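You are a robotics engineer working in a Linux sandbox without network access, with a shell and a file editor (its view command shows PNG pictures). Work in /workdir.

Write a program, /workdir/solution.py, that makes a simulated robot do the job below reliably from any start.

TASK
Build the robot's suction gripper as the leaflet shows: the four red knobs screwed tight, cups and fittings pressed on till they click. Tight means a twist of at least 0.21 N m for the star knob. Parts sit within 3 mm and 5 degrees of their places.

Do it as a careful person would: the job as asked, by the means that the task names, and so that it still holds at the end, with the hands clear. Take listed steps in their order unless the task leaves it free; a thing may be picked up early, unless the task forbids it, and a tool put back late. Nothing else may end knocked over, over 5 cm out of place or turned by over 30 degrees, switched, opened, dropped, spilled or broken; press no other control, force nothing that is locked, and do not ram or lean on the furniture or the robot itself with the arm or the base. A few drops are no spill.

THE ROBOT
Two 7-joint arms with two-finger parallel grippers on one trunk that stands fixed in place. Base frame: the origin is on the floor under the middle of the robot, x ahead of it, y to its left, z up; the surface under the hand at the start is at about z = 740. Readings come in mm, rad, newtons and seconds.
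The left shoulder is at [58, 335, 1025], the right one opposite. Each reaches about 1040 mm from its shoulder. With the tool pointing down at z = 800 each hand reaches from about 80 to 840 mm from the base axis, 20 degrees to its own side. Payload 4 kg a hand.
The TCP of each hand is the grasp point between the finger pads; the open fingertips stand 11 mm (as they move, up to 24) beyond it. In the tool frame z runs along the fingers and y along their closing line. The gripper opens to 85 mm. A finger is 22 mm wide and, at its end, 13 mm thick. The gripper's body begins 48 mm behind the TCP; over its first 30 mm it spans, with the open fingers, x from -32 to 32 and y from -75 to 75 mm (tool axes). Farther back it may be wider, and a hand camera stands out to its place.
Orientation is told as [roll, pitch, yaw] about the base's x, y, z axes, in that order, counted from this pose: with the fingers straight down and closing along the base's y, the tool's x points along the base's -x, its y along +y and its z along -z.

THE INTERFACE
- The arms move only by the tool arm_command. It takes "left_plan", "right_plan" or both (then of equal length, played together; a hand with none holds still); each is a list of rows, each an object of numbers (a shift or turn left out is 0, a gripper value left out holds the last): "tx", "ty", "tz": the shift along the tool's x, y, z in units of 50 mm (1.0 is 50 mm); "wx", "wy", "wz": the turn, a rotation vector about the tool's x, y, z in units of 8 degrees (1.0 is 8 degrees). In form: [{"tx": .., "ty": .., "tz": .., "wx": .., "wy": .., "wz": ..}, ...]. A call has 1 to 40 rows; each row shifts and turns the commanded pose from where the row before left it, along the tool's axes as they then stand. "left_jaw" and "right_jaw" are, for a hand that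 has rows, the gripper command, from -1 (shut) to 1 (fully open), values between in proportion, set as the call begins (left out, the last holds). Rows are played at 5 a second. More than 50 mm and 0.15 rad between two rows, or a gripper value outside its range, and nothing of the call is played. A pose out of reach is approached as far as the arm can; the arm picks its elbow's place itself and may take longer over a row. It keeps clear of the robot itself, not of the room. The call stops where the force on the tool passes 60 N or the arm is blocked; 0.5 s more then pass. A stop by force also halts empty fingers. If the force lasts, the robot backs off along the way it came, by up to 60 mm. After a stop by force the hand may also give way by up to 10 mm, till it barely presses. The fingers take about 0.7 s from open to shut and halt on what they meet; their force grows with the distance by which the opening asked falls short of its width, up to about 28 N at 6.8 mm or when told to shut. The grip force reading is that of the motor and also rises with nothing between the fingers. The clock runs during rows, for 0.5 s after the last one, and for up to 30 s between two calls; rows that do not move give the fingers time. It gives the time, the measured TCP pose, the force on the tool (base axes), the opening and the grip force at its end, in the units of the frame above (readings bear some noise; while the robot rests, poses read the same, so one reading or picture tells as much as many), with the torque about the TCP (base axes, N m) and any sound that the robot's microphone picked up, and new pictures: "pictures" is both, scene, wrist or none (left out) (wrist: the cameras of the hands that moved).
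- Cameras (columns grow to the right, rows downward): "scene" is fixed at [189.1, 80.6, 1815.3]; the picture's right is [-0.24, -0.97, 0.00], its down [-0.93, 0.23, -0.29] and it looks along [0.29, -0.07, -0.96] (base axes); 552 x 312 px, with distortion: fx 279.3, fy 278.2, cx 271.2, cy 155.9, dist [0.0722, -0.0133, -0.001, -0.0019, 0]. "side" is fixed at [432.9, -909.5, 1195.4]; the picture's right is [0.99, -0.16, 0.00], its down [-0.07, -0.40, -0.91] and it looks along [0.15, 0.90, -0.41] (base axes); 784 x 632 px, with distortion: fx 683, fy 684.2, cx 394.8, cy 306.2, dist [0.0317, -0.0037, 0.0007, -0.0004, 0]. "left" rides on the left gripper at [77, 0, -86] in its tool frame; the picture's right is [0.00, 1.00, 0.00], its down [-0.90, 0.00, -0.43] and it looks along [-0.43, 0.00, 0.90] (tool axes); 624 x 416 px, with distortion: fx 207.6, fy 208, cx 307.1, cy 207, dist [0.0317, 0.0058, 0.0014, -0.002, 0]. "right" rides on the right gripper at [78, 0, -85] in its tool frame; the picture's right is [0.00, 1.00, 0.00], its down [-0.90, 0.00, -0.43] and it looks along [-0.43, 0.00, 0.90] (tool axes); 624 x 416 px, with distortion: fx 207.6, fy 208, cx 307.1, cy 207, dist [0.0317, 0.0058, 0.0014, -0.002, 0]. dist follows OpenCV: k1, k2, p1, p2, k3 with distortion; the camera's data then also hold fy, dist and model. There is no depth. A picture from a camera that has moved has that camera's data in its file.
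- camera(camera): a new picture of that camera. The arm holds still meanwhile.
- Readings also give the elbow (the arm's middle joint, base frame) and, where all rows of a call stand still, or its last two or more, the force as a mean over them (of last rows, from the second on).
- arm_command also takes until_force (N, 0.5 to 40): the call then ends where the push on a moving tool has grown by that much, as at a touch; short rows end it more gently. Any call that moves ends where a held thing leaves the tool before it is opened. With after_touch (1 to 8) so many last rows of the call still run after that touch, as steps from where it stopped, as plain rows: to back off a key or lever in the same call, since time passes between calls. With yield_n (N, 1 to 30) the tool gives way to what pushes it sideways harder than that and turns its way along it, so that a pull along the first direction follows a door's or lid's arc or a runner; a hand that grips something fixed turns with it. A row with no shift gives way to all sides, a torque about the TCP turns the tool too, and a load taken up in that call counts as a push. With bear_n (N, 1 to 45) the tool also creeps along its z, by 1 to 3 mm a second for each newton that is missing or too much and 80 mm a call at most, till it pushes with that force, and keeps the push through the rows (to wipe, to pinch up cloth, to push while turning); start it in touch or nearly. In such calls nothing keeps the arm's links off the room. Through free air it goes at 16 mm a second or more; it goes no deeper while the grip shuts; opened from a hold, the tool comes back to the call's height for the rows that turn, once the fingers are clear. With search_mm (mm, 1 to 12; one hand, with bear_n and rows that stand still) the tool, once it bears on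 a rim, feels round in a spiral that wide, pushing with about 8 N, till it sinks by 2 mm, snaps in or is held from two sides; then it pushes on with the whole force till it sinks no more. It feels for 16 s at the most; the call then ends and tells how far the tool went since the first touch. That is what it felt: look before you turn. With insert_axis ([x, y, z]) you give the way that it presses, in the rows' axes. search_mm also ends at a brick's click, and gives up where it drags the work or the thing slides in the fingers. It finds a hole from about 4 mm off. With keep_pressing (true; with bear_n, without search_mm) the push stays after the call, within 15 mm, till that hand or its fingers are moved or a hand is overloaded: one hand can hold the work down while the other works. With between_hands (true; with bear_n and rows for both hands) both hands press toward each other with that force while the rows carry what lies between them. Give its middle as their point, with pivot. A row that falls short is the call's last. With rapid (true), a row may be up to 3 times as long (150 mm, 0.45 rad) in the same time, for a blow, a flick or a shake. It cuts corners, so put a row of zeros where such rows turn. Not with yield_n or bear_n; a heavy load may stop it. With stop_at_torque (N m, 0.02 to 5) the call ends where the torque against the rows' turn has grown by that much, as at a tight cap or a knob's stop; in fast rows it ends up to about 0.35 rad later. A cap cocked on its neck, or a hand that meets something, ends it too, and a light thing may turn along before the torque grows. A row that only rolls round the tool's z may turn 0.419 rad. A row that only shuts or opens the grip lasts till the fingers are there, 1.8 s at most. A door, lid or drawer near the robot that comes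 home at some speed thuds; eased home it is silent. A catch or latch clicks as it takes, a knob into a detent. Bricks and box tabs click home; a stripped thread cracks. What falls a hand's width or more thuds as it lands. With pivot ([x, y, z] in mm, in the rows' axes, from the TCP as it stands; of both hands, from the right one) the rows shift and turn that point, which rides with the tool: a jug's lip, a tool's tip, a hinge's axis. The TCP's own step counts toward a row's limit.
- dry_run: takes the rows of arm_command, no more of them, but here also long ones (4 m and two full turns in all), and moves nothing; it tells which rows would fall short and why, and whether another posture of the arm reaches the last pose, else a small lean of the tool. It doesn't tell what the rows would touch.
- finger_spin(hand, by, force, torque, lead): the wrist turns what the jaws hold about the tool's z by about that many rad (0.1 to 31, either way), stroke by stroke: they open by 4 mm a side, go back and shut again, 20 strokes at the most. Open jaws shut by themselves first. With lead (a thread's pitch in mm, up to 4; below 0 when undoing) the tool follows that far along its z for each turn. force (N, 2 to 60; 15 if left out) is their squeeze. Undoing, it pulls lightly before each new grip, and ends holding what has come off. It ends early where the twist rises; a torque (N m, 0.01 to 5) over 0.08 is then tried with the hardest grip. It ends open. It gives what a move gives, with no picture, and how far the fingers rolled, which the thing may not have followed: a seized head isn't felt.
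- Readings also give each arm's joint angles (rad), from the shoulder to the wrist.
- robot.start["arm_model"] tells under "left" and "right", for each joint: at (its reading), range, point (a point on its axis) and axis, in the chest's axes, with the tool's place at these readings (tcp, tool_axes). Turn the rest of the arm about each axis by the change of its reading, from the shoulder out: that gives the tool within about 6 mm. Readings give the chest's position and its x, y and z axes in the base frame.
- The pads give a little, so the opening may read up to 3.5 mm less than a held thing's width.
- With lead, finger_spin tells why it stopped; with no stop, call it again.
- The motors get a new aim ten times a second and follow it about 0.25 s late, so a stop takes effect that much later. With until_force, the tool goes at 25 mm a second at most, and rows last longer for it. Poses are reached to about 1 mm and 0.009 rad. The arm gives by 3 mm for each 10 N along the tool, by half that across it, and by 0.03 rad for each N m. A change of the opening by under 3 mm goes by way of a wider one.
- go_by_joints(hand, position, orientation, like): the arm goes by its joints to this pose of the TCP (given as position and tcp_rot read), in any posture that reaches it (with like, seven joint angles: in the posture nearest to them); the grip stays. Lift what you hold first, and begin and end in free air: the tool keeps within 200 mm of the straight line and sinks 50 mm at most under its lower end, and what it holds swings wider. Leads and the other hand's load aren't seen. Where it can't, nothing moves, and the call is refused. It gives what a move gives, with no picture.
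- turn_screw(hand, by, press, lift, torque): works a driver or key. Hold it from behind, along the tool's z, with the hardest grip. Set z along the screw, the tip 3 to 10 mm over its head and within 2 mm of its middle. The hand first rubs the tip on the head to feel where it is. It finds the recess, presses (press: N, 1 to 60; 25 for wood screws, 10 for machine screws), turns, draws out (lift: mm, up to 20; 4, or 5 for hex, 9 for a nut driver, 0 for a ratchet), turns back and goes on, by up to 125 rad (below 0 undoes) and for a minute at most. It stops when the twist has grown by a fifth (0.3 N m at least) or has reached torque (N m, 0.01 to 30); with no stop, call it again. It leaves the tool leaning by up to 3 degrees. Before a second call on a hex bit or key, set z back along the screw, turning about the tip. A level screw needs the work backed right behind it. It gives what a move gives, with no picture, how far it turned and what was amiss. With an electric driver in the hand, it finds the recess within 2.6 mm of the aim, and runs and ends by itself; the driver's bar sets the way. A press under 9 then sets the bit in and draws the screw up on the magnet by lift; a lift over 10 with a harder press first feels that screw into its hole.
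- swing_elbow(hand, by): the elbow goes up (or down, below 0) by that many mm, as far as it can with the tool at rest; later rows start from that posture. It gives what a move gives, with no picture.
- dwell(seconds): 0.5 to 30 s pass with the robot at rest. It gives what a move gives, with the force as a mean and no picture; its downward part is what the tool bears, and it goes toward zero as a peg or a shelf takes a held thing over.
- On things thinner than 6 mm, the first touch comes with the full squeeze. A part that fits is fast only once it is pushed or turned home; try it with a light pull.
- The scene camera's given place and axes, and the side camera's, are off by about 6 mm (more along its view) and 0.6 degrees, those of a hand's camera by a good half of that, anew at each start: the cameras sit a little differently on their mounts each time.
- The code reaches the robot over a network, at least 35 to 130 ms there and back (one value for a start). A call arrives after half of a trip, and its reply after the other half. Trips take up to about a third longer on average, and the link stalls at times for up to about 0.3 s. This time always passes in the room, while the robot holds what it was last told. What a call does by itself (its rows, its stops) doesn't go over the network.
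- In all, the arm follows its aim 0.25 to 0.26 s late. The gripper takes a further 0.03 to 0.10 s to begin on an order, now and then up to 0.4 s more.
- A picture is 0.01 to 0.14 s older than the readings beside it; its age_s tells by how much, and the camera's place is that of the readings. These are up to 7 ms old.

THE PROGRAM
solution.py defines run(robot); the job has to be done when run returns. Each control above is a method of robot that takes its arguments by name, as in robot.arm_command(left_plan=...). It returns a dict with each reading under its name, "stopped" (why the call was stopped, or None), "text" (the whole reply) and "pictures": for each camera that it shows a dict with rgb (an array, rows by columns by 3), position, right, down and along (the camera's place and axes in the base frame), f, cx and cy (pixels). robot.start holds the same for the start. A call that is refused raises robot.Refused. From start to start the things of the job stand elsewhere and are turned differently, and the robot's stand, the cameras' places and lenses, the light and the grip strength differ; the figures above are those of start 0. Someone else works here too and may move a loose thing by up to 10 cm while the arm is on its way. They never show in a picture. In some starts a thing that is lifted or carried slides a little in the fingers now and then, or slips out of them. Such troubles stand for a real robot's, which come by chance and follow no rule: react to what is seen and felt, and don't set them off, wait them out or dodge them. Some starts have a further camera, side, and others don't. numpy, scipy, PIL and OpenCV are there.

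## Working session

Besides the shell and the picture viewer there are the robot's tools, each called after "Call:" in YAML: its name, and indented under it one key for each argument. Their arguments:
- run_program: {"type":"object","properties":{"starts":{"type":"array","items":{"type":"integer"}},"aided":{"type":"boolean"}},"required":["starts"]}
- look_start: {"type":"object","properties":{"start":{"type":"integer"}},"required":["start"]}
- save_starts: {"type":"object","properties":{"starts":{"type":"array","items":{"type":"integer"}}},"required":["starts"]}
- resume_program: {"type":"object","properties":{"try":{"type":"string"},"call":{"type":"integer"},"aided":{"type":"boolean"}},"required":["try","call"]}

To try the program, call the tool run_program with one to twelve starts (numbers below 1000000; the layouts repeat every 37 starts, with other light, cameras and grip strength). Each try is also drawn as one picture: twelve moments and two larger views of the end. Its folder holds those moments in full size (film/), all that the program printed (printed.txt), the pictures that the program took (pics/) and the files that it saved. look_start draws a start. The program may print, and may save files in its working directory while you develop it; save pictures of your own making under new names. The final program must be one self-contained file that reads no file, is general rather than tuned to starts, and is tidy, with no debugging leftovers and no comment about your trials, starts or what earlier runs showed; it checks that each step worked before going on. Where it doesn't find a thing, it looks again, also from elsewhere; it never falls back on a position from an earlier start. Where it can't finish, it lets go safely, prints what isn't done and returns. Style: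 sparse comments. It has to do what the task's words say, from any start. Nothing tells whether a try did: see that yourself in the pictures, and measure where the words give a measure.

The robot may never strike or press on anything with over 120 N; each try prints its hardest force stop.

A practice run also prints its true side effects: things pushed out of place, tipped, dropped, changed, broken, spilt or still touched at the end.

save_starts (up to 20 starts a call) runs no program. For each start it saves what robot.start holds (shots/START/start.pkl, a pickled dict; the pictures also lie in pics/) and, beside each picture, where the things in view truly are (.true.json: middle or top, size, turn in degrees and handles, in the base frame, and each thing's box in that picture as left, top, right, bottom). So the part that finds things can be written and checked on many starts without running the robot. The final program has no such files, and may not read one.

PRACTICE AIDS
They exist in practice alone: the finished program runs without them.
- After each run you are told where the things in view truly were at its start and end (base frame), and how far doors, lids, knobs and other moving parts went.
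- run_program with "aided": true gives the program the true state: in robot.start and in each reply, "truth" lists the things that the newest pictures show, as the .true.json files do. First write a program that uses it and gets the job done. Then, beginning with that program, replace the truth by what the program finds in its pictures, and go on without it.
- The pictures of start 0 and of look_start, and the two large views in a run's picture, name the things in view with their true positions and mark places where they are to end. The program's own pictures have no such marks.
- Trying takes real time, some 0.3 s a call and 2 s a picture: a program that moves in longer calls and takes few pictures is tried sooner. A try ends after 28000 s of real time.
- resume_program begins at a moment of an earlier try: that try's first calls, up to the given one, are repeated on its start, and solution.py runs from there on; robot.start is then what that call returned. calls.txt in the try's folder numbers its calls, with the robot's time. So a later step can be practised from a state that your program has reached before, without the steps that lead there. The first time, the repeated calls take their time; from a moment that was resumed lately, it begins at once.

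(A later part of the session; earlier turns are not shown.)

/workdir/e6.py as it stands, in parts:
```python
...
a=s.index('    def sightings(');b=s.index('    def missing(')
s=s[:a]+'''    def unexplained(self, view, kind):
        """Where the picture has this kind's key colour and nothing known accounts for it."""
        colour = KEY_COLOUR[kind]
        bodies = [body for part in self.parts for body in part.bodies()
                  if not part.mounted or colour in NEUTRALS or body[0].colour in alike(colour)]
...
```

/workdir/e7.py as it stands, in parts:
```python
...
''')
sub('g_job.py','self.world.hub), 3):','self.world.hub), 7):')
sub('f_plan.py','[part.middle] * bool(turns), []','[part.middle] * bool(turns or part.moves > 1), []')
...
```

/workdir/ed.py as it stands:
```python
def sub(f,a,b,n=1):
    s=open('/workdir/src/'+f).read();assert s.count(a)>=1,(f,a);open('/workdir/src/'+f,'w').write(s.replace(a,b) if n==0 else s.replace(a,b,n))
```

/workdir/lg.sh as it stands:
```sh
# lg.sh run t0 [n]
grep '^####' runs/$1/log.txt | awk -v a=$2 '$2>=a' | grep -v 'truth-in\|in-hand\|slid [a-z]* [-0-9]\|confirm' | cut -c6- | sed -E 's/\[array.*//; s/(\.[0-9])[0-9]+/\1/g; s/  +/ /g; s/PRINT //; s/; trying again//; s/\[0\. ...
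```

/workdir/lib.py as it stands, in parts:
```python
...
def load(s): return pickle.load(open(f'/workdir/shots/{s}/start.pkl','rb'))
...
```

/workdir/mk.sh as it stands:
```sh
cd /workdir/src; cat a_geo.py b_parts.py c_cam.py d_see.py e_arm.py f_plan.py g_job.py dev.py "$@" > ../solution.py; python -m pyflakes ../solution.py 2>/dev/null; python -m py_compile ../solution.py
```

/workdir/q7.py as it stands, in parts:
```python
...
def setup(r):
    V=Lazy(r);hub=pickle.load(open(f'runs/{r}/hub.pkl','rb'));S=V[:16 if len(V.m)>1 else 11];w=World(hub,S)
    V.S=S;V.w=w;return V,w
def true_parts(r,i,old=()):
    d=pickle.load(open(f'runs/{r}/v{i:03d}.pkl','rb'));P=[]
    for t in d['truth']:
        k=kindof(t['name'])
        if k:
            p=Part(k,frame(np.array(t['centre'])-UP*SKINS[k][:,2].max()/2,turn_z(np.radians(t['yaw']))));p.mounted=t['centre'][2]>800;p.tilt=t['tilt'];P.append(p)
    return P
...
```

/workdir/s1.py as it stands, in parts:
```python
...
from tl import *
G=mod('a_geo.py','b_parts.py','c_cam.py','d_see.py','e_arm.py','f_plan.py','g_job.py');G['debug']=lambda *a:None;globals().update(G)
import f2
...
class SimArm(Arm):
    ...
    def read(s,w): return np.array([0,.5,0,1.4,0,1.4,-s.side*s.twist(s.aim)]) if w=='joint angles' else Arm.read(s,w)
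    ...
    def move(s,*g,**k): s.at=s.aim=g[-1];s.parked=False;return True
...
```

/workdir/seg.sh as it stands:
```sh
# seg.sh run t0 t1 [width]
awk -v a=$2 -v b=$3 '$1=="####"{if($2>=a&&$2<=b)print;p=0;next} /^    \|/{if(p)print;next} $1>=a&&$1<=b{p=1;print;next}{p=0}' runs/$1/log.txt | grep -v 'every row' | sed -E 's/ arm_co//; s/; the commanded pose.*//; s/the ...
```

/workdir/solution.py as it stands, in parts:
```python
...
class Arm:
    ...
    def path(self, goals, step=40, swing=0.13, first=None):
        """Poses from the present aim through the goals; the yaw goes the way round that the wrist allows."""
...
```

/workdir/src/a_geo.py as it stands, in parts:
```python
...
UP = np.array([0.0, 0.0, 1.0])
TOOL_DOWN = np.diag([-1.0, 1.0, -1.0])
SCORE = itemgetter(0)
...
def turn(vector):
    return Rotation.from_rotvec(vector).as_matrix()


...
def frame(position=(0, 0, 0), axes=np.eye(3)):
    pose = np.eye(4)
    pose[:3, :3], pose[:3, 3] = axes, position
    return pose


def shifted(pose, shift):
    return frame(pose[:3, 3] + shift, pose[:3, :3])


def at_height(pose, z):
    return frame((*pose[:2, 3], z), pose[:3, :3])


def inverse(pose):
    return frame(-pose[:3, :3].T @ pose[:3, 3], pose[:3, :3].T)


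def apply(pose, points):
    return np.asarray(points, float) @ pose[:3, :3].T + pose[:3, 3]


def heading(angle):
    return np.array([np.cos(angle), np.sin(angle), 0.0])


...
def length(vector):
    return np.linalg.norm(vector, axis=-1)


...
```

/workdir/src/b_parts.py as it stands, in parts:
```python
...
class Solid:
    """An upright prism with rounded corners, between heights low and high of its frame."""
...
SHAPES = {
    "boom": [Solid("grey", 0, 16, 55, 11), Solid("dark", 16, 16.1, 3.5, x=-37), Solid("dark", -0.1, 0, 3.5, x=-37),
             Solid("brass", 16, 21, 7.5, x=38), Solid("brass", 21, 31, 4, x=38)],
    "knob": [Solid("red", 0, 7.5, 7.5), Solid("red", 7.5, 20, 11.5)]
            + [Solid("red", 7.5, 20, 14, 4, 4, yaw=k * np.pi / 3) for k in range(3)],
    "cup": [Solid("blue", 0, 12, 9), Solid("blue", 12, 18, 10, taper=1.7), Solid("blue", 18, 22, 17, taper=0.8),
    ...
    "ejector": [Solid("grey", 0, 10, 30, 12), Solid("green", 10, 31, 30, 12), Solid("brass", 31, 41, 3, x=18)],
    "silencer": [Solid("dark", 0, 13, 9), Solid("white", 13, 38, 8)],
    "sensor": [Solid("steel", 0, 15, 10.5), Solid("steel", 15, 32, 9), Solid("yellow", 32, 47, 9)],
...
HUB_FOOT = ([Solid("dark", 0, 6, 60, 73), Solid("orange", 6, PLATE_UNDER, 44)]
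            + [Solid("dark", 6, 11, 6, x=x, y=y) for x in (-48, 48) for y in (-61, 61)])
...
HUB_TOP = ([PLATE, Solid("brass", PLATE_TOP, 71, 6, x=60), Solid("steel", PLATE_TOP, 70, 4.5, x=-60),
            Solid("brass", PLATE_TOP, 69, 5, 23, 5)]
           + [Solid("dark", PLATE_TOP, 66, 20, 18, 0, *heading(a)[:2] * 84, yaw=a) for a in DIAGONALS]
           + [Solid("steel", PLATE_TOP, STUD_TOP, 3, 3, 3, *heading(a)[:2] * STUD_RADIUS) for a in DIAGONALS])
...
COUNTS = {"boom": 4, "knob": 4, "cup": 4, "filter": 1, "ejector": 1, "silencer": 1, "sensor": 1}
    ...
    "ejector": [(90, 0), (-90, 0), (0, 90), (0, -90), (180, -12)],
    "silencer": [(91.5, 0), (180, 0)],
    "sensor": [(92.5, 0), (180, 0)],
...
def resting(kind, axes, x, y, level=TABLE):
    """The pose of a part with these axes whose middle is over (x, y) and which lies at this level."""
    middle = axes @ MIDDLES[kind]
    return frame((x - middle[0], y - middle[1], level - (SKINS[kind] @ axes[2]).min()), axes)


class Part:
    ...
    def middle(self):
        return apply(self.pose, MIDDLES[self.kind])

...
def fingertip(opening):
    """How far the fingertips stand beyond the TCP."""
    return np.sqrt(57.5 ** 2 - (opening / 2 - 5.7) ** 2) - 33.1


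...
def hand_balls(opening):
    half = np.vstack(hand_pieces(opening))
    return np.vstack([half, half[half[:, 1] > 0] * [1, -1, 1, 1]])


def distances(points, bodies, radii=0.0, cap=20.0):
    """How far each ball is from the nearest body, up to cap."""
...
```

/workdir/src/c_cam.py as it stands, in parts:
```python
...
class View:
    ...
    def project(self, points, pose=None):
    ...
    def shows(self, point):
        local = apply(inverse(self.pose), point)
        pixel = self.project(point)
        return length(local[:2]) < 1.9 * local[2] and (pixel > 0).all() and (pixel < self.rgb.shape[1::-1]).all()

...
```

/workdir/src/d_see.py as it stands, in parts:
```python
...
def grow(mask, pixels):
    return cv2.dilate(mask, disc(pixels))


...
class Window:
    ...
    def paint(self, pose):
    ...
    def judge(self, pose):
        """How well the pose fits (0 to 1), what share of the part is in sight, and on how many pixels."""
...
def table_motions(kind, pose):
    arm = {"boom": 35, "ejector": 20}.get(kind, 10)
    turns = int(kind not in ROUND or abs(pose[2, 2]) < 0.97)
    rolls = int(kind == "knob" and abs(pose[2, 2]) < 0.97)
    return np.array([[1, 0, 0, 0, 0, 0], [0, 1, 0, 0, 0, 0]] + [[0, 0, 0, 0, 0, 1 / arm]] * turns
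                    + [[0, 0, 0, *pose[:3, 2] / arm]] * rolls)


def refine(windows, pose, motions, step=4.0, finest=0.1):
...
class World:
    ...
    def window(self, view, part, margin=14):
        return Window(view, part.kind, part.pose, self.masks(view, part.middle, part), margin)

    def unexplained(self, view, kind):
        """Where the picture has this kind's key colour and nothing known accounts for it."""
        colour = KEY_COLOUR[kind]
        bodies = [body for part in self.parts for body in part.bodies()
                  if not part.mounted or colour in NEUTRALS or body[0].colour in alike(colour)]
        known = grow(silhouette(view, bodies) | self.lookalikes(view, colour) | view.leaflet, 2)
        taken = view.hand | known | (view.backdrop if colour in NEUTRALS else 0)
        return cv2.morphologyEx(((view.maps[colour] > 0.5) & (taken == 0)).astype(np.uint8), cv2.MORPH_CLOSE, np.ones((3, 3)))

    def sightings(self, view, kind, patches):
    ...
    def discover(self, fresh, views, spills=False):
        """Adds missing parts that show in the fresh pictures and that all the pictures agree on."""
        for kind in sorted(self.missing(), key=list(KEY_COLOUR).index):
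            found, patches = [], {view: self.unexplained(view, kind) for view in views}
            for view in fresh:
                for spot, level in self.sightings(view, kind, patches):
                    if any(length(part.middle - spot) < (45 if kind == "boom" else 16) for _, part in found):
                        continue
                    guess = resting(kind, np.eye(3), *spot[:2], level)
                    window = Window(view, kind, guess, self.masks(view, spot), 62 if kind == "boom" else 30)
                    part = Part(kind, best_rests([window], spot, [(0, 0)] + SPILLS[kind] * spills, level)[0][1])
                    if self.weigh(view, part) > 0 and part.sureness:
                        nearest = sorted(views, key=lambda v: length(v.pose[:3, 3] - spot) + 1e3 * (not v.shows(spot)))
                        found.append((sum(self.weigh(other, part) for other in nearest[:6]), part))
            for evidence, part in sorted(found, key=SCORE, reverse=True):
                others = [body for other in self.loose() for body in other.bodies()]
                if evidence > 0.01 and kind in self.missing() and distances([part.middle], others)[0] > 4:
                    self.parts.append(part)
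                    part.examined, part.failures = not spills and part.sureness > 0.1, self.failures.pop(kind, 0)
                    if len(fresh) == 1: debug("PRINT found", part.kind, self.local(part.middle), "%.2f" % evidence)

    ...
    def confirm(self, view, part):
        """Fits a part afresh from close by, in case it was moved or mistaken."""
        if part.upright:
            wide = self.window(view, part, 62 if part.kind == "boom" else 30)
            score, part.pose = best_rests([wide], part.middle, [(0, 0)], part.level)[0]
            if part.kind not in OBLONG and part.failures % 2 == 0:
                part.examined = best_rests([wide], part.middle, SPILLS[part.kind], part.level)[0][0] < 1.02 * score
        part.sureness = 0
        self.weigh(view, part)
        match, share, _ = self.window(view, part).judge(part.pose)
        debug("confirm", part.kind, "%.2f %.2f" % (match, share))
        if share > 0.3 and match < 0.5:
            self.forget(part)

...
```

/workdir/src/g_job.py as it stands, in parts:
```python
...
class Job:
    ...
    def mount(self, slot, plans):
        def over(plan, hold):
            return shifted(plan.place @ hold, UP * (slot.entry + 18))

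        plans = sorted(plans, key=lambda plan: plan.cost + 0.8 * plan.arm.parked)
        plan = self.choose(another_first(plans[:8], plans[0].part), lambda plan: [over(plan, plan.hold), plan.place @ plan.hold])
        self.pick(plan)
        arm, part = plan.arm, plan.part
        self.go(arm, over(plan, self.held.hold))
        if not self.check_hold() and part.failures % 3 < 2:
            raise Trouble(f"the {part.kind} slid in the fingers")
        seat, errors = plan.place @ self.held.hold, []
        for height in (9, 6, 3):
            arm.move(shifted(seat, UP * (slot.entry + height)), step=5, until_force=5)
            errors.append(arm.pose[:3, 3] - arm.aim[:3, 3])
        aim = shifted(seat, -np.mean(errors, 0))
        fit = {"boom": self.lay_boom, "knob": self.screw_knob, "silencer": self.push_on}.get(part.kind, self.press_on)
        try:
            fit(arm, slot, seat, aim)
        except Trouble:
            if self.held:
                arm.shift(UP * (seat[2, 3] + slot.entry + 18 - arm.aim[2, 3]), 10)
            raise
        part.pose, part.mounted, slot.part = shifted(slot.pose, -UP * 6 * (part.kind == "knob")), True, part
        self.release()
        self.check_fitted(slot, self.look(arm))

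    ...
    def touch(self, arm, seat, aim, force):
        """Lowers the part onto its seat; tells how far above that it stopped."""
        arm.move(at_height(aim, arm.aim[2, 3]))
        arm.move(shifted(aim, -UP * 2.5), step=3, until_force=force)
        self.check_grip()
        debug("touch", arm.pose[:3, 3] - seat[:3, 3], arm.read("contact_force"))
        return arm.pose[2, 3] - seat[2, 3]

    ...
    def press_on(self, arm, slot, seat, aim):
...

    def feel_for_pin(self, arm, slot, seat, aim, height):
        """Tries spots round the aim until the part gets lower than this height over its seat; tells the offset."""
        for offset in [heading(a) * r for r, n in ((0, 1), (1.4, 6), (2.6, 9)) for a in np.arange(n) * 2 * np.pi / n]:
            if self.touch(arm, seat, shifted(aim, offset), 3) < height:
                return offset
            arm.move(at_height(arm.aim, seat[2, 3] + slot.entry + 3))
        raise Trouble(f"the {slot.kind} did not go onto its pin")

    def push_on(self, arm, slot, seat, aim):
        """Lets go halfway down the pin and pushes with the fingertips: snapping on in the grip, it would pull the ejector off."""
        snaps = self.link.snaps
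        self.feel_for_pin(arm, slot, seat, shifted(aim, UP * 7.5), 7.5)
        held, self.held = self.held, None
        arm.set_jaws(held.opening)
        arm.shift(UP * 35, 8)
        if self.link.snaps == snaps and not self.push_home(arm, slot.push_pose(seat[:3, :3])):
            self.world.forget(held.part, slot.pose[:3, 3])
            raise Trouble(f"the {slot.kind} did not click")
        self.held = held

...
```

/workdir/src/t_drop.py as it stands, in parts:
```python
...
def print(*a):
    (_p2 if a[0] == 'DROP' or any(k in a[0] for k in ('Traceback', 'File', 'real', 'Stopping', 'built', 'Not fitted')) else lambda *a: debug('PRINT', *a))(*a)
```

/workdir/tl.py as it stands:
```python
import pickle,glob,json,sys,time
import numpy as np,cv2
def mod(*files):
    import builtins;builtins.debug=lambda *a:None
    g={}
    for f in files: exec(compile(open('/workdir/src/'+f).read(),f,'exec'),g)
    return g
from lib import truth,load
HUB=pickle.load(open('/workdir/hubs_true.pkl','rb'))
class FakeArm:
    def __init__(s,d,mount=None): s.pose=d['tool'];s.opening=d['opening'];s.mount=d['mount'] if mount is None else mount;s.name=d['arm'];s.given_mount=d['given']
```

View /workdir/v/a.png

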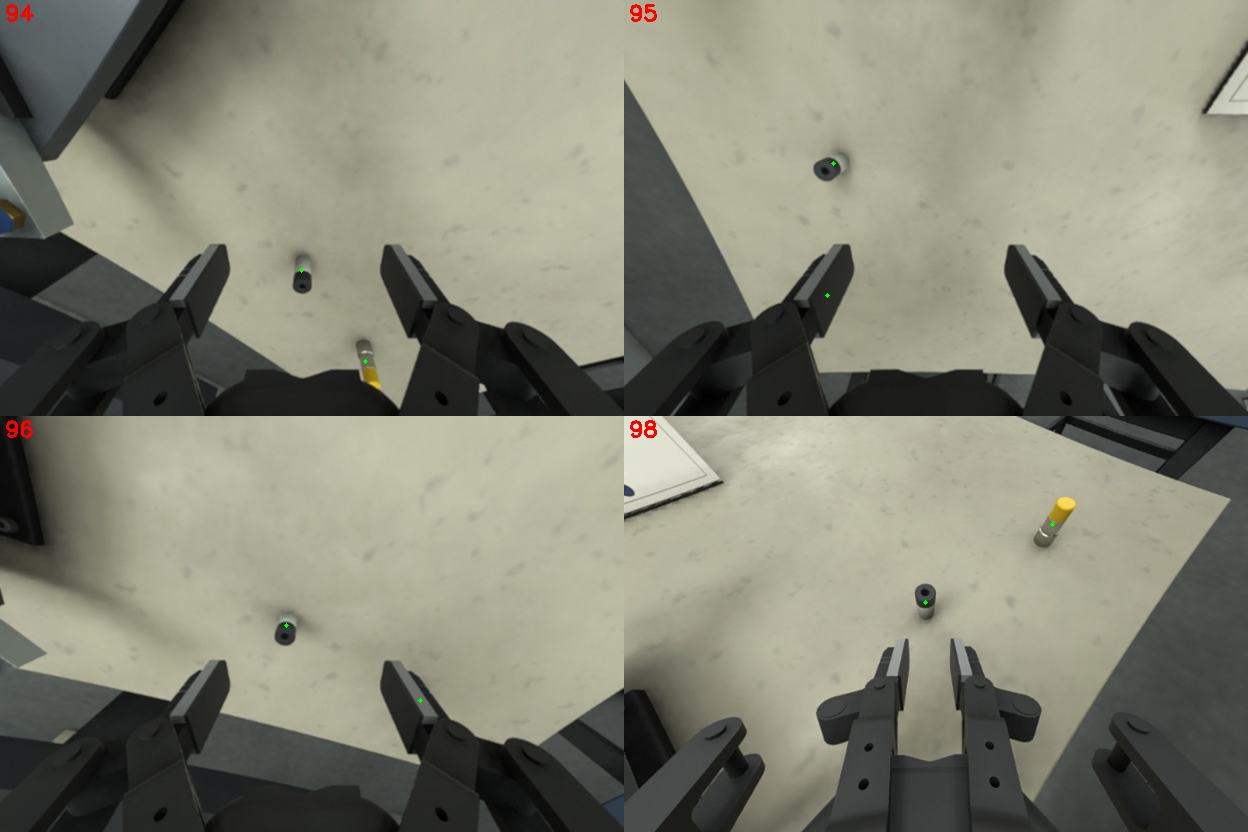

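```bash
cd /workdir; cat q7.py; cat > q42.py <<'EOF'
from q7 import *
r='029_start161';V,w=setup(r);out=[]
for i in (94,95,96,98):
    v=V[i]; w.parts=[]
    pose=resting('silencer',turn([np.pi,0,0]),558,-280)
    p=Part('silencer',pose); win=w.window(v,p,24)
    _,pose=refine([win],pose,table_motions('silencer',pose))
    L=win.paint(pose)
    print(i,pose[:3,3].round(1),np.round(win.judge(pose),2),[(c,int((L==k+1).sum()/win.zoom**2),round(float(win.likeness[k][L==k+1].mean()),2)) for k,c in enumerate(win.colours)])
    u,vv=v.project(p.middle).astype(int); s=(slice(vv-30,vv+30),slice(u-30,u+30))
    row=[v.rgb[s][:,:,::-1]]+[np.repeat((v.maps[c][s].astype(float)*255).astype(np.uint8)[...,None],3,2) for c in ('white','dark')]
    out.append(cv2.resize(np.vstack(row),None,fx=4,fy=4,interpolation=0))
cv2.imwrite('v/a.png',np.hstack(out))
EOF
python q42.py
```

```text
from p1 import *
def kindof(n): return next((k for k in COUNTS if k in n),None)
class Lazy:
    def __init__(s,r):
        s.r=r;s.m=pickle.load(open(f'runs/{r}/mounts.pkl','rb'));s.arms={};s.n=len(glob.glob(f'runs/{r}/v[0-9]*.pkl'));s.w=None
    def __len__(s): return s.n
    def __getitem__(s,i):
        if isinstance(i,slice): return [s[k] for k in range(s.n)[i]]
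        if i>=s.n: raise IndexError
        d=pickle.load(open(f'runs/{s.r}/v{i:03d}.pkl','rb'));a=s.arms.setdefault(d['arm'],FakeArm(d,s.m[d['arm']]));a.pose=d['tool'];a.opening=d['opening']
        v=View(d['pic'],a);return s.w.prepare(v) if s.w else v
def setup(r):
    V=Lazy(r);hub=pickle.load(open(f'runs/{r}/hub.pkl','rb'));S=V[:16 if len(V.m)>1 else 11];w=World(hub,S)
    V.S=S;V.w=w;return V,w
def true_parts(r,i,old=()):
    d=pickle.load(open(f'runs/{r}/v{i:03d}.pkl','rb'));P=[]
    for t in d['truth']:
        k=kindof(t['name'])
        if k:
            p=Part(k,frame(np.array(t['centre'])-UP*SKINS[k][:,2].max()/2,turn_z(np.radians(t['yaw']))));p.mounted=t['centre'][2]>800;p.tilt=t['tilt'];P.append(p)
    return P
def vat(r,t):
    n=0
    for l in open(f'runs/{r}/log.txt'):
        f=l.split()
        if l[0].isdigit():
            if "'pictures'" in l and float(f[0])<=t+.6: n=int(f[-1][1:])
    return n
94 [ 556.7 -283.6  778. ] [  0.5   1.  641.8] [('dark', 405, 0.58), ('white', 236, 0.46)]
95 [ 556.3 -282.7  778. ] [  0.6   1.  728.9] [('dark', 537, 0.63), ('white', 191, 0.55)]
96 [ 556.  -280.4  778. ] [  0.7   1.  613.7] [('dark', 450, 0.63), ('white', 162, 0.68)]
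98 [ 559.4 -280.4  778. ] [  0.5   1.  648.3] [('dark', 468, 0.6), ('white', 179, 0.16)]
```

View /workdir/v/a.png

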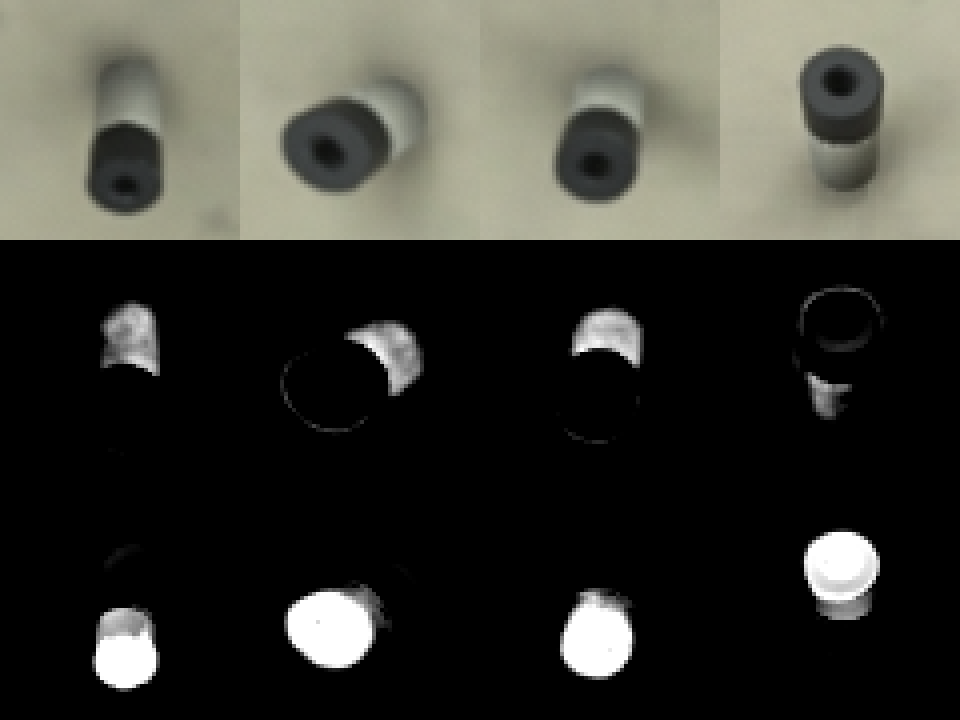

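```bash
cd /workdir; cat > q43.py <<'EOF'
from q7 import *
r='029_start161';V,w=setup(r);w.parts=[]
d=pickle.load(open(f'runs/{r}/v094.pkl','rb'));print([t for t in d['truth'] if 'silencer' in t['name']])
vs=[V[i] for i in (94,95,96,98)]
for rd in (6,6.5,7,7.5,8,9):
  row=[]
  for h in (9,11,13):
    SHAPES['silencer'][:]=[Solid("dark", 0, h, rd), Solid("white", h, 38, 8)]
    tot=0;m=[]
    for v in vs:
        pose=resting('silencer',turn([np.pi,0,0]),557,-281)
        win=w.window(v,Part('silencer',pose),24)
        s,pose=refine([win],pose,table_motions('silencer',pose));tot+=s;m.append(win.judge(pose)[0])
    row.append(f"{tot:.0f} {np.round(m,2).tolist()}")
  print(rd,row)
EOF
python q43.py
```

```text
[{'name': 'exhaust silencer', 'centre': [558.0, -280.0, 759.0], 'size': [18.0, 18.0, 38.0], 'yaw': -97.0, 'tilt': 180, 'foot_top_z': [740.0, 778.0]}]
6 ['282 [0.5299999713897705, 0.6100000143051147, 0.6600000262260437, 0.44999998807907104]', '393 [0.5600000023841858, 0.6399999856948853, 0.6899999976158142, 0.4699999988079071]', '489 [0.5899999737739563, 0.6600000262260437, 0.7099999785423279, 0.49000000953674316]']
6.5 ['414 [0.550000011920929, 0.6399999856948853, 0.6899999976158142, 0.47999998927116394]', '508 [0.5799999833106995, 0.6600000262260437, 0.7099999785423279, 0.49000000953674316]', '585 [0.6000000238418579, 0.6800000071525574, 0.7300000190734863, 0.5099999904632568]']
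7 ['515 [0.5699999928474426, 0.6700000166893005, 0.7099999785423279, 0.5]', '592 [0.5899999737739563, 0.6800000071525574, 0.7300000190734863, 0.5099999904632568]', '647 [0.6000000238418579, 0.6899999976158142, 0.7400000095367432, 0.5299999713897705]']
7.5 ['568 [0.5699999928474426, 0.6800000071525574, 0.7200000286102295, 0.5099999904632568]', '624 [0.5899999737739563, 0.6899999976158142, 0.7300000190734863, 0.5199999809265137]', '651 [0.5899999737739563, 0.6899999976158142, 0.7400000095367432, 0.5299999713897705]']
8 ['561 [0.5699999928474426, 0.6700000166893005, 0.7099999785423279, 0.5099999904632568]', '592 [0.5699999928474426, 0.6700000166893005, 0.7200000286102295, 0.5199999809265137]', '593 [0.5699999928474426, 0.6800000071525574, 0.7200000286102295, 0.5199999809265137]']
9 ['398 [0.5400000214576721, 0.6200000047683716, 0.6600000262260437, 0.47999998927116394]', '381 [0.5299999713897705, 0.6200000047683716, 0.6499999761581421, 0.47999998927116394]', '361 [0.5299999713897705, 0.6100000143051147, 0.6499999761581421, 0.47999998927116394]']
```

```bash
cd /workdir; cat > q42.py <<'EOF'
from q7 import *
r='029_start161';V,w=setup(r);out=[]
for i in (94,95,96,98):
    v=V[i]; w.parts=[]
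    pose=resting('silencer',turn([np.pi,0,0]),558,-280)
    p=Part('silencer',pose); win=w.window(v,p,10)
    _,pose=refine([win],pose,table_motions('silencer',pose))
    L=win.paint(pose)
    out.append(cv2.resize(np.vstack([np.dstack([(L==k+1)*120,win.likeness[k]*255,(1-win.known[k])*255]).astype(np.uint8) for k in (0,1)]),(200,440)))
cv2.imwrite('v/a.png',np.hstack(out))
EOF
python q42.py
```

```text
(no output)
```

View /workdir/v/a.png

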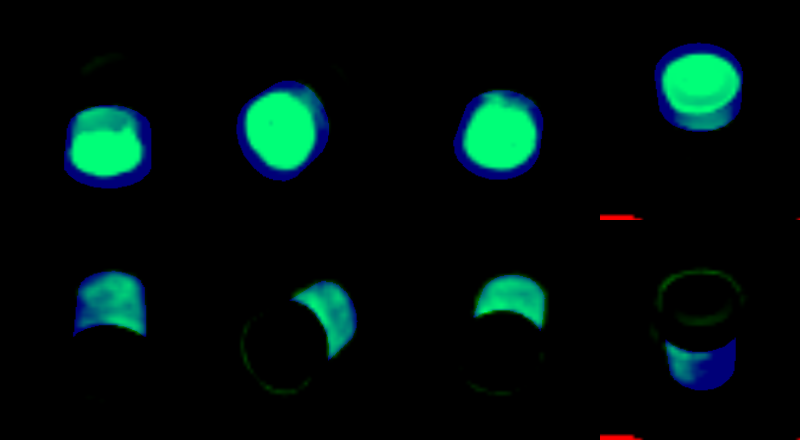

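```bash
cd /workdir; sh seg.sh 029_start186 150 160 140; grep '^####' runs/029_start166/log.txt | grep -B20 'did not go' | grep 'touch\|truth-in\|in-hand\|pick\|slid' | cut -c6-90; grep '^####' runs/029_start164/log.txt | grep -B8 'did not go' | cut -c6-120; grep -h '^#### .* touch' runs/029*/log.txt | wc -l
```

```text
151.2 l n5 {'until_force': 6} p[281.3,423.1,768.9] r[0.006,-0.174,3.053] F[0.3,0.0,-0.3] Tz0.0 w36.6 v20
152.1 l n1 {'left_jaw': -1.0} p[281.3,423.1,769.1] r[0.006,-0.174,3.053] F[-0.6,0.1,-0.3] Tz0.0 w27.2 v20
153.1 l n2 {'pictures': 'wrist'} p[281.3,423.1,769.1] r[0.006,-0.174,3.053] F[0.2,0.7,0.2] Tz-0.02 w27.2 v20
#### 153 in-hand knob match 0.00 [0. 0. 0.] miss [ 0.43  1.41 -1.65]
154.8 l n2 {'until_force': 8} p[281.5,423.0,788.7] r[0.006,-0.174,3.053] F[0.0,0.2,-0.5] Tz0.0 w27.2 v21
157.8 l n13 {} p[325.0,183.7,843.9] r[-0.01,-0.176,2.888] F[-0.5,0.1,0.0] Tz0.01 w0.0 v21
    | stopped in row 12 : the held thing left the tool
159.0 l n1 {'left_jaw': -0.13} p[325.1,183.8,843.9] r[-0.01,-0.174,2.888] F[0.2,-0.1,-0.6] Tz0.0 w36.9 v21
#### 159 PRINT forget knob [-130.44   23.13    9.99]
#### 159 PRINT the knob slipped out of the fingers; trying again.
976 in-hand knob match 0.99 [ 0.19  0.   -0.  ] miss [ 0.57  0.41 -0.17]
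983 slid knob -0.0869304950420673
983 truth-in-hand (tool axes) [-0.05  0.34  0.4 ]
988 touch [0.02 0.93 1.5 ] [ 0.2 -0.7 -0.2]
991 touch [0.62 1.03 1.3 ] [-0.1 -0.2  1.4]
994 touch [-0.18  1.23  2.6 ] [-0.5  0.  -0.5]
997 touch [-0.78  1.53  2.7 ] [-0.8  0.1  0.4]
1000 touch [-0.28  0.53  1.9 ] [ 0.2  0.3 -0.2]
1003 touch [ 0.32 -0.27  2.4 ] [-0.1  1.5  1. ]
1006 touch [ 0.12 -0.47  2.7 ] [-0.3 -0.1 -0.4]
1009 touch [2.72 0.03 3.6 ] [ 0.   0.2 -0.3]
1012 touch [2.42 1.43 3.5 ] [ 1.5 -1.2  0.3]
1015 touch [0.22 3.43 3.7 ] [ 0.5 -0.2 -0.7]
1018 touch [-0.88  3.13  3.5 ] [ 0.2 -0.1  1. ]
1020 touch [-3.08  0.73  4.  ] [-0.9 -0.9  0.7]
1024 touch [-2.88 -0.87  4.  ] [0.  0.5 1.1]
1026 touch [-1.78 -2.17  3.5 ] [-0.8  0.4  0.3]
1029 touch [-0.28 -2.77  3.5 ] [ 0.4 -0.8  1. ]
1032 touch [ 1.92 -1.57  3.4 ] [-0.3  0.6  0.4]
575 step boom boom [191.12 376.46   9.4 ] blocked 0
584 pick boom left cost 3.7 lean 11 [0. 0. 0.]
586 confirm boom 0.89 1.00
592 in-hand boom match 0.92 [-1.09  0.   -0.22] miss [-0.16 -1.53 -0.41]
600 slid boom 5194 -0.5 [19.2 19.2 20.4 21.5 23.7 24.5]
600 truth-in-hand (tool axes) [0.3  0.22 0.34]
606 touch [ 0.84 -1.5  23.79] [-1.1 -0.2 -0.2]
614 touch [-1.66 -3.4   5.39] [-1.3  1.2  5.6]
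617 PRINT the boom did not go onto its stud; trying again.
228
```

```bash
cd /workdir; cat > q41.py <<'EOF'
import pickle, numpy as np, glob, re, os,sys
src=''.join(open(f'src/{n}.py').read() for n in ('a_geo','b_parts'))
exec(src)
np.set_printoptions(suppress=True, precision=1)
for run in sorted(glob.glob('runs/02[3-9]*')+glob.glob('runs/03*')):
    if not os.path.exists(run+'/hub.pkl') or not os.path.exists(run+'/log.txt'): continue
    hub=pickle.load(open(run+'/hub.pkl','rb'))
    L=open(run+'/log.txt').read().split('\n')
    for k,l in enumerate(L):
        m=re.match(r"([\d.]+) arm_co (.) n\d+ \{'until_force': 6\} p(\[.*?\]) r(\[.*?\]) F(\[.*?\]) Tz\S+ w([\d.]+)",l)
        if not m or 'stopped' not in L[k+1] or not any('not gripped' in x for x in L[k:k+7]): continue
        p,r,w=eval(m[3]),eval(m[4]),float(m[6])
        T=frame(p,Rotation.from_euler('xyz',r).as_matrix()@TOOL_DOWN)
        b=hand_balls(w); pts=apply(T,b[:,:3])
        d=distances(pts,[(s,hub) for s in HUB_TOP+HUB_FOOT],b[:,3]); i=d.argmin()
        print(run[5:], m[1], m[2], round(d[i],1), w, (abs(b[i,1])-w/2).round(1), (fingertip(w)-b[i,2]).round(1), apply(inverse(hub),pts[i]).round(0), m[5], apply(inverse(hub),p).round(0), r, [x for x in L[k:k+7] if 'not gripped' in x][0][14:30])
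EOF
python q41.py
```

```text
023_start113 1975.7 l 20.0 33.9 0.0 0.0 [ -0. -21.  94.] [-0.2, -0.2, 2.0] [ 13.  -6. 117.] [0.005, -0.004, 2.981] T the ejector wa
023_start113 2018.2 r 20.0 33.8 0.0 0.0 [  3. -22.  94.] [0.0, 0.6, 0.6] [  2. -14. 124.] [-0.351, 0.468, 3.03] T the ejector wa
024_start118 195.0 l 20.0 36.5 0.0 0.0 [129. 140.  16.] [0.7, 0.4, 1.2] [123. 161.  39.] [-0.003, 0.0, -2.323]  the boom was no
025_start156 1892.7 l 20.0 31.0 0.0 0.0 [ -37. -194.   32.] [-0.6, 0.2, 0.7] [ -19. -191.   55.] [-0.002, 0.004, 2.374] T the silencer w
026_start153 177.1 r 5.6 37.9 29.7 40.1 [-53. -98.  65.] [0.2, -1.3, 1.2] [ -51. -148.   47.] [-0.006, 0.002, 2.953]  the ejector was
026_start153 202.6 r 6.0 37.8 29.7 40.1 [-39. -99.  64.] [-0.3, -0.5, 0.6] [ -36. -149.   47.] [0.002, -0.004, 2.962]  the ejector was
029_start190 1253.8 r 7.9 37.6 29.7 40.1 [ -31. -101.   65.] [0.2, 1.0, -1.0] [ -32. -150.   46.] [-0.003, -0.197, 2.959] T the ejector wa
029_start190 1280.8 r 7.8 38.3 29.7 40.1 [ -31. -101.   65.] [0.4, -0.5, 1.0] [ -32. -151.   45.] [0.0, -0.201, 2.959] T the ejector wa
```

```bash
cd /workdir; grep -h "^177.1\|^174.7\|^202.6" runs/026_start153/log.txt | cut -c1-200; grep -h -A1 "^1253.8\|^1280.8" runs/029_start190/log.txt | cut -c1-250; sh lg.sh 029_start190 1240 14;  grep -B7 'knob was not gripped' runs/029_start190/log.txt | cut -c1-150; grep -B7 'cup was not gripped' runs/029_start163/log.txt | cut -c1-150
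```

```text
174.7 arm_co r n1 {} p[360.4, -148.8, 825.4] r[-0.002, 0.002, 2.953] F[0.8, 0.6, -0.6] Tz0.0 w37.9 j[0.4, 0.5, -0.2, 2.1, 0.2, 0.6, -0.9] v21
177.1 arm_co r n5 {'until_force': 6} p[360.0, -148.3, 787.1] r[-0.006, 0.002, 2.953] F[0.2, -1.3, 1.2] Tz0.0 w37.9 j[0.4, 0.6, -0.1, 2.2, 0.2, 0.4, -0.9] v21
202.6 arm_co r n5 {'until_force': 6} p[374.9, -149.4, 787.0] r[0.002, -0.004, 2.962] F[-0.3, -0.5, 0.6] Tz0.0 w37.8 j[0.4, 0.6, -0.1, 2.1, 0.1, 0.5, -0.8] v24
1253.8 arm_co r n5 {'until_force': 6} p[378.8, -150.0, 786.0] r[-0.003, -0.197, 2.959] F[0.2, 1.0, -1.0] Tz-0.04 w37.6 j[0.1, 0.7, -0.5, 1.9, 0.3, 0.7, -0.9] v96
    | stopped in row 5 (right hand): the force on the tool changed by as much as was asked; the commanded pose now lies on the row's line, as far along as the tool got
--
1280.8 arm_co r n5 {'until_force': 6} p[378.4, -150.8, 785.5] r[0.0, -0.201, 2.959] F[0.4, -0.5, 1.0] Tz-0.03 w38.3 j[0.1, 0.7, -0.5, 1.9, 0.3, 0.7, -0.9] v99
    | stopped in row 5 (right hand): the force on the tool changed by as much as was asked; the commanded pose now lies on the row's line, as far along as the tool got
1243 mounted filter 0.6 0.0
1243 > ejector [-48.5 -146.5 20.5] blocked 0
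1248 pick ejector right cost 5.4 lean 11 
1257 ejector was not gripped.
1270 settle ejector 4353.1 1719.4 4932.9 [0. 0. 1.] [0.0 0.1 0.9] 
1270 > ejector [-49.8 -148.0 20.5] blocked 0
1275 pick ejector right cost 4.6 lean 11 
1284 ejector was not gripped.
1301 settle ejector 7046.3 2403.8 7402.6 [0. 0. 1.] [-0.0 -0.0 1.] 
1301 > ejector [-50.3 -146.9 20.5] blocked 0
1314 pick ejector left cost 6.2 lean 11 
1334 touch [-0.6 -0.8 8.8] [0.1 0. -0.5]
1340 press [0.1 0.7 -0.4] 1
1344 mounted ejector 0.9 0.9
209.2 arm_co l n2 {'pictures': 'wrist'} p[269.7, -70.1, 831.4] r[0.004, 0.52, -3.091] F[-0.1, -0.7, 0.5] Tz0.01 w37.6 j[1.6, 0.6, 0.3, 2.0, 0.6, 0.6, 
#### 209 confirm knob 0.97 0.88
210.6 arm_co l n1 {} p[274.0, -68.3, 817.7] r[0.004, 0.52, -3.092] F[-0.2, -0.2, -1.3] Tz-0.01 w37.6 j[1.6, 0.7, 0.3, 2.0, 0.6, 0.5, -2.0] v27
213.3 arm_co l n5 {'until_force': 6} p[300.6, -67.5, 775.1] r[0.004, 0.52, -3.091] F[-0.1, 0.9, 0.7] Tz-0.01 w37.6 j[1.6, 0.8, 0.4, 2.0, 0.7, 0.4, -2.
214.5 arm_co l n1 {'left_jaw': -1.0} p[300.5, -67.5, 775.0] r[0.004, 0.52, -3.091] F[-0.3, -0.8, -0.1] Tz0.0 w0.1 j[1.6, 0.8, 0.4, 2.0, 0.7, 0.4, -2.0
215.7 arm_co l n1 {'left_jaw': -0.13} p[300.5, -67.5, 775.1] r[0.004, 0.52, -3.091] F[-0.4, 0.5, -1.1] Tz0.0 w36.7 j[1.6, 0.8, 0.4, 2.0, 0.7, 0.4, -2.
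218.5 arm_co l n6 {'until_force': 6} p[271.4, -68.1, 821.9] r[0.005, 0.52, -3.091] F[0.4, -0.4, -0.4] Tz0.02 w36.7 j[1.6, 0.7, 0.3, 2.0, 0.7, 0.6, -2.
#### 218 PRINT the knob was not gripped; trying again.
1028.7 arm_co l n2 {'pictures': 'wrist'} p[587.8, -175.0, 837.5] r[0.002, 0.204, 1.833] F[0.6, 0.1, -0.3] Tz0.0 w54.2 j[0.6, 1.1, -0.4, 0.7, 0.3, 1.2,
#### 1029 confirm cup 0.98 1.00
1030.0 arm_co l n1 {} p[588.9, -179.2, 823.8] r[-0.002, 0.196, 1.833] F[0.1, -0.2, 0.9] Tz0.01 w54.2 j[0.6, 1.2, -0.4, 0.7, 0.3, 1.2, 0.5] v68
1032.6 arm_co l n5 {'until_force': 6} p[590.5, -186.6, 772.6] r[0.0, 0.196, 1.833] F[0.4, -0.3, -0.7] Tz-0.03 w54.2 j[0.6, 1.2, -0.4, 0.7, 0.3, 1.1, 0
1034.0 arm_co l n1 {'left_jaw': -1.0} p[590.5, -186.6, 773.0] r[0.0, 0.196, 1.833] F[0.3, 0.2, -0.3] Tz0.0 w0.1 j[0.6, 1.2, -0.4, 0.7, 0.3, 1.1, 0.5] 
1035.4 arm_co l n1 {'left_jaw': 0.26} p[590.5, -186.7, 772.9] r[0.0, 0.196, 1.833] F[0.2, -0.3, -0.2] Tz0.0 w53.4 j[0.6, 1.2, -0.4, 0.7, 0.3, 1.1, 0.5
1038.3 arm_co l n6 {'until_force': 6} p[586.5, -176.2, 827.8] r[0.0, 0.196, 1.833] F[0.5, -1.0, 0.0] Tz-0.01 w53.4 j[0.6, 1.1, -0.4, 0.7, 0.3, 1.2, 0.
#### 1038 PRINT the cup was not gripped; trying again.
```

```bash
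cd /workdir; python - <<'EOF'
from ed import sub
s=open('src/g_job.py').read()
a=s.index('    def feel_for_pin('); b=s.index('    def push_on(')
s=s[:a]+'''    def feel_for_pin(self, arm, slot, seat, aim, height):
        """Tries spots round the aim until the part gets lower than this height over its seat, or else takes the lowest."""
        tried = []
        for offset in [heading(a) * r for r, n in ((0, 1), (1.4, 6), (2.6, 9)) for a in np.arange(n) * 2 * np.pi / n]:
            tried.append((self.touch(arm, seat, shifted(aim, offset), 3), offset))
            if tried[-1][0] < height:
                return offset
            arm.move(at_height(arm.aim, seat[2, 3] + slot.entry + 3))
            if len(tried) == 7 and min(tried, key=SCORE)[0] < height + 0.7:
                break
        offset = min(tried, key=SCORE)[1]
        self.touch(arm, seat, shifted(aim, offset), 7)
        return offset

'''+s[b:]
open('src/g_job.py','w').write(s)
sub('g_job.py','''        self.feel_for_pin(arm, slot, seat, shifted(aim, UP * 7.5), 7.5)
''','''        offset = self.feel_for_pin(arm, slot, seat, shifted(aim, UP * 7.5), 7.5)
        if arm.pose[2, 3] - seat[2, 3] > 7.5:
            return self.press_on(arm, slot, seat, shifted(aim, offset))
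''')
sub('b_parts.py','Solid("dark", 0, 13, 9), Solid("white", 13, 38, 8)','Solid("dark", 0, 13, 7.7), Solid("white", 13, 38, 8)')
sub('b_parts.py','"silencer": [(91.5, 0), (180, 0)]','"silencer": [(90, 0), (180, 0)]')
sub('d_see.py','if share > 0.3 and match < 0.5:','if share > 0.3 and match < (0.5 if part.upright else 0.4):')
sub('d_see.py','''    def unexplained(self, view, kind):''','''    def unexplained(self, view, kind, spills):''')
sub('d_see.py','''        return cv2.morphologyEx(((view.maps[colour] > 0.5) & (taken == 0)).astype(np.uint8), cv2.MORPH_CLOSE, np.ones((3, 3)))
''','''        shown = view.maps[colour] > 0.5
        if spills and kind == "silencer":  # upside down it shows little but its collar
            shown |= (view.maps["dark"] > 0.5) & (grow(view.plate, 3) == 0)
        return cv2.morphologyEx((shown & (taken == 0)).astype(np.uint8), cv2.MORPH_CLOSE, np.ones((3, 3)))
''')
sub('d_see.py','self.unexplained(view, kind) for','self.unexplained(view, kind, spills) for')
EOF
python - <<'EOF'
import pickle,glob,collections
# truth of lying silencers seen so far
seen=collections.Counter()
for f in glob.glob('/workdir/runs/02[1-5]*/v0[3-9]5.pkl'):
    for t in pickle.load(open(f,'rb'))['truth'] or []:
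        if 'silencer' in t['name'] and t['tilt']>5: seen[(t['tilt'],t['centre'][2],tuple(t['foot_top_z']))]+=1
print(seen)
EOF
cat q23.py | head -30; cat s8.py
```

```text
Counter({(91, 55.0, (44.0, 66.0)): 13, (91, 749.0, (738.0, 760.0)): 4, (91, 776.0, (763.0, 789.0)): 1, (91, 749.0, (736.0, 762.0)): 1})
# regression: survey discovery vs truth, and judge on mounted parts
from q7 import *
np.set_printoptions(precision=2)
for r in sys.argv[1:]:
    V,w=setup(r);S=[w.prepare(v) for v in V.S];t0=time.time();w.discover(S[::-1],S)
    T={}
    for i in range(len(S)):
        for p in true_parts(r,i): T[(p.kind,*p.pose[:2,3].round())]=p
    errs=[]
    for p in w.parts:
        q=min((q for q in T.values() if q.kind==p.kind),key=lambda q:length(q.middle-p.middle));e=length((q.middle-p.middle)[:2]);dy=abs(np.degrees(wrap(bearing(p.pose[:3,0])-bearing(q.pose[:3,0]))))*(p.kind in OBLONG)
        errs.append(e)
        if e>3 or dy>5: print('   ',p.kind,w.local(p.middle),'%.1f %.0f sure %.2f'%(e,dy,p.sureness))
    res={}
    slots=leaflet_steps(w.hub) if 0 else None
    for i in range(len(S),len(V)):
        d=pickle.load(open(f'runs/{r}/v{i:03d}.pkl','rb'))
        P=true_parts(r,i);near=[p for p in P if p.mounted and p.tilt<3 and 55<d['tool'][2,3]-p.middle[2]<100 and length((d['tool'][:3,3]-p.middle)[:2])<45 and 25<d['opening']<60]
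        if not near: continue
        p=min(near,key=lambda p:length(d['tool'][:3,3]-p.middle));w.parts=P;v=V[i]
        m,s,_=w.window(v,p).judge(p.pose);res.setdefault(p.kind,[]).append('%d/%d'%(m*100,s*100))
    print(r,len(errs),'err %.1f'%np.mean(errs),' '.join(k[:3]+':'+','.join(x[:6]) for k,x in res.items()),flush=True)
from s1 import *
import q7
def state(r,t,lay):
    V,w0=q7.setup(r);j=make(str(lay));w=j.world;w.hub=w0.hub;w.leaflet=w0.leaflet;j.slots=leaflet_steps(w.hub);i=q7.vat(r,t);P=[]
    for k in range(i,max(i-25,0),-1):
        for p in q7.true_parts(r,k):
            if sum(q.kind==p.kind for q in P)<COUNTS[p.kind] and not any(q.kind==p.kind and length(q.middle-p.middle)<20 for q in P):
                q=Part(p.kind,p.pose,1);q.mounted=p.mounted;P.append(q)
    w.parts=P
    for s in j.slots:
        s.part=next((p for p in P if p.mounted and p.kind==s.kind and length(p.pose[:3,3]-s.pose[:3,3])<10),None)
    return j,w
if __name__=='__main__':
    j,w=state('025_start152',1119,4);b=w.loose('boom')[0];slot=next(s for s in j.slots if not s.part)
    print(len(w.parts),w.local(b.middle),np.degrees(bearing(b.pose[:3,0])),w.local(slot.pose[:3,3]))
    for y in (-549,-400,-300):
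        print(y,[round(min([p.cost for p in direct_plans(Part('boom',resting('boom',turn_z(a),*apply(w.hub,(65,y,0))[:2])),slot,j.arms,w.bodies(b))]+[99]),1) for a in np.radians(np.arange(-180,180,30))])
    print([round(p.cost,1) for p in direct_plans(b,slot,j.arms,w.bodies(b))],j.forecast()[1])
    j,w=state('025_start158',1195,10);c=min(w.loose('cup'),key=lambda p:length(w.local(p.middle)[:2]-[-109,-148]))
    print(w.local(c.middle),[gaps(shifted(c.pose,UP*z),part_balls('cup'),w.bodies(c))[0].round(1) for z in range(5,100,8)])
    j,w=state('025_start152',1119,4);b=w.loose('boom')[0];slot=next(s for s in j.slots if not s.part)
    plan=loose_plans(b,j.arms,w.bodies(b))[0];plan.arm.move(b.pose@plan.hold)
    for pl in itertools.islice(free_places(w,j.slots,j.arms,plan,slot,()),4): print(w.local(pl[:3,3]),round(np.degrees(bearing(pl[:3,0]))),[round(p.cost,1) for p in direct_plans(Part('boom',pl),slot,j.arms,w.bodies(b))])
```

```bash
cd /workdir; sh mk.sh; cat p1.py | head -20; cat > q44.py <<'EOF'
from q7 import *
r='029_start161';V,w=setup(r)
P=[]
for k in range(93,60,-1):
    for p in true_parts(r,k):
        if p.kind!='silencer' and sum(q.kind==p.kind for q in P)<COUNTS[p.kind] and not any(q.kind==p.kind and length(q.middle-p.middle)<20 for q in P): P.append(p)
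print(len(P),len(V))
hist=[]
for i in list(range(94,130)):
    v=V[i];hist=hist[-10:]+[v];w.parts=list(P);t=time.time()
    w.discover([v],hist,spills=True)
    n=[p for p in w.parts if p.kind=='silencer']
    print(i,'vis' if v.shows(np.array([558,-280,759.])) else '-',[(p.middle.round().tolist(),round(p.pose[2,2])) for p in n],'%.1fs'%(time.time()-t),end=' | ')
EOF
python q44.py 2>&1 | grep -v "^PRINT" | cut -c1-2500; python q23.py 029_start160 029_start161 029_start165 029_start186 2>&1 | cut -c1-250
```

```text
from tl import *
globals().update(mod('a_geo.py','b_parts.py','c_cam.py','d_see.py'))
np.set_printoptions(suppress=True,precision=1,linewidth=200)
def getviews(r):
    mounts=pickle.load(open(f'runs/{r}/mounts.pkl','rb'));arms={};V=[]
    for f in sorted(glob.glob(f'runs/{r}/v[0-9]*.pkl')):
        d=pickle.load(open(f,'rb'));a=arms.setdefault(d['arm'],FakeArm(d,mounts[d['arm']]));a.pose=d['tool'];a.opening=d['opening']
        V.append(View(d['pic'],a))
    return V,arms
def report(w,s):
    T=truth(s);used=set()
    for p in w.parts:
        c=[(length(p.middle[:2]-t['centre'][:2]),i) for i,t in enumerate(T) if p.kind in t['name']];d,i=min(c)
        dy=np.degrees(bearing(p.pose[:3,0]))-T[i]['yaw'];m=60 if p.kind=='knob' else 360;dy=(dy+m/2)%m-m/2
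        if d<20: used.add(i)
        if 1 or d>2.5 or (p.kind not in ROUND and abs(dy)>6) or not p.upright: print('  ',p.kind,w.local(p.middle),'err %.1f yaw %.0f sure %.2f'%(d,0 if p.kind in ROUND else dy,p.sureness),p.upright)
    print(s,len(w.parts),'missing',[(t['name'],w.local(t['centre'])) for i,t in enumerate(T) if i not in used])
def overlay(v,w):
    im=v.rgb[:,:,::-1].copy();im[v.hand>0]+=np.array([40,0,0],np.uint8)
    im=cv2.resize(im,None,fx=2,fy=2,interpolation=cv2.INTER_CUBIC)
15 210
94 vis [([557.0, -282.0, 759.0], -1)] 1.8s | 95 vis [([557.0, -282.0, 759.0], -1)] 1.6s | 96 vis [([557.0, -280.0, 759.0], -1)] 1.4s | 97 vis [([557.0, -280.0, 759.0], -1)] 0.7s | 98 vis [] 1.4s | 99 vis [([557.0, -280.0, 759.0], -1)] 3.5s | 100 vis [([557.0, -280.0, 759.0], -1)] 1.7s | 101 vis [([557.0, -280.0, 759.0], -1)] 3.3s | 102 vis [([557.0, -280.0, 759.0], -1)] 1.8s | 103 vis [] 1.6s | 104 vis [] 1.6s | 105 vis [] 1.0s | 106 vis [] 1.0s | 107 vis [([599.0, 48.0, 808.0], 0)] 2.4s | 108 - [([648.0, 84.0, 808.0], 0)] 2.1s | 109 - [([381.0, 104.0, 748.0], 0)] 2.4s | 110 vis [] 0.9s | 111 - [([541.0, -70.0, 836.0], 0)] 2.5s | 112 vis [] 1.5s | 113 vis [] 3.0s | 114 vis [] 1.8s | 115 - [] 1.7s | 116 - [([387.0, 244.0, 759.0], 1)] 2.5s | 117 vis [] 2.2s | 118 - [] 2.9s | 119 vis [] 2.7s | 120 vis [([429.0, -604.0, 748.0], 0)] 4.8s | 121 vis [] 4.1s | 122 vis [] 0.4s | 123 - [] 1.2s | 124 vis [] 2.2s | 125 - [] 0.2s | 126 - [] 1.1s | 127 - [([585.0, 91.0, 808.0], 0)] 1.7s | 128 - [] 1.7s | 129 vis [] 1.2s | 
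    ejector [ -94.07 -216.72   20.5 ] 2.8 180 sure 0.36
029_start160 16 err 1.1 boo:84/62,86/62,87/52,86/62,83/68,28/29 kno:97/99,96/99,95/99,96/99 cup:95/99,96/99,97/99,97/99 fil:69/6 eje:91/99 sen:94/99
    filter [-173.77 -395.54   21.  ] 3.3 0 sure 0.18
029_start161 16 err 1.8 boo:86/53,87/59,85/53,82/53,83/67,42/37 kno:96/99,96/99,95/99,96/99 cup:95/99,97/99,96/99,96/99 fil:63/6 eje:95/99
    ejector [  96.49 -319.25   20.5 ] 1.3 180 sure 0.35
029_start165 14 err 1.0 boo:86/62,85/62,87/52,86/61,85/67,41/34 kno:96/99,96/99,96/99,97/99 cup:97/99,97/99,96/99,98/99 fil:74/6 eje:92/99 sen:92/99
029_start186 16 err 0.9 boo:88/62,87/62,86/52,85/52,89/62,41/35 kno:92/99,96/99,96/99
```

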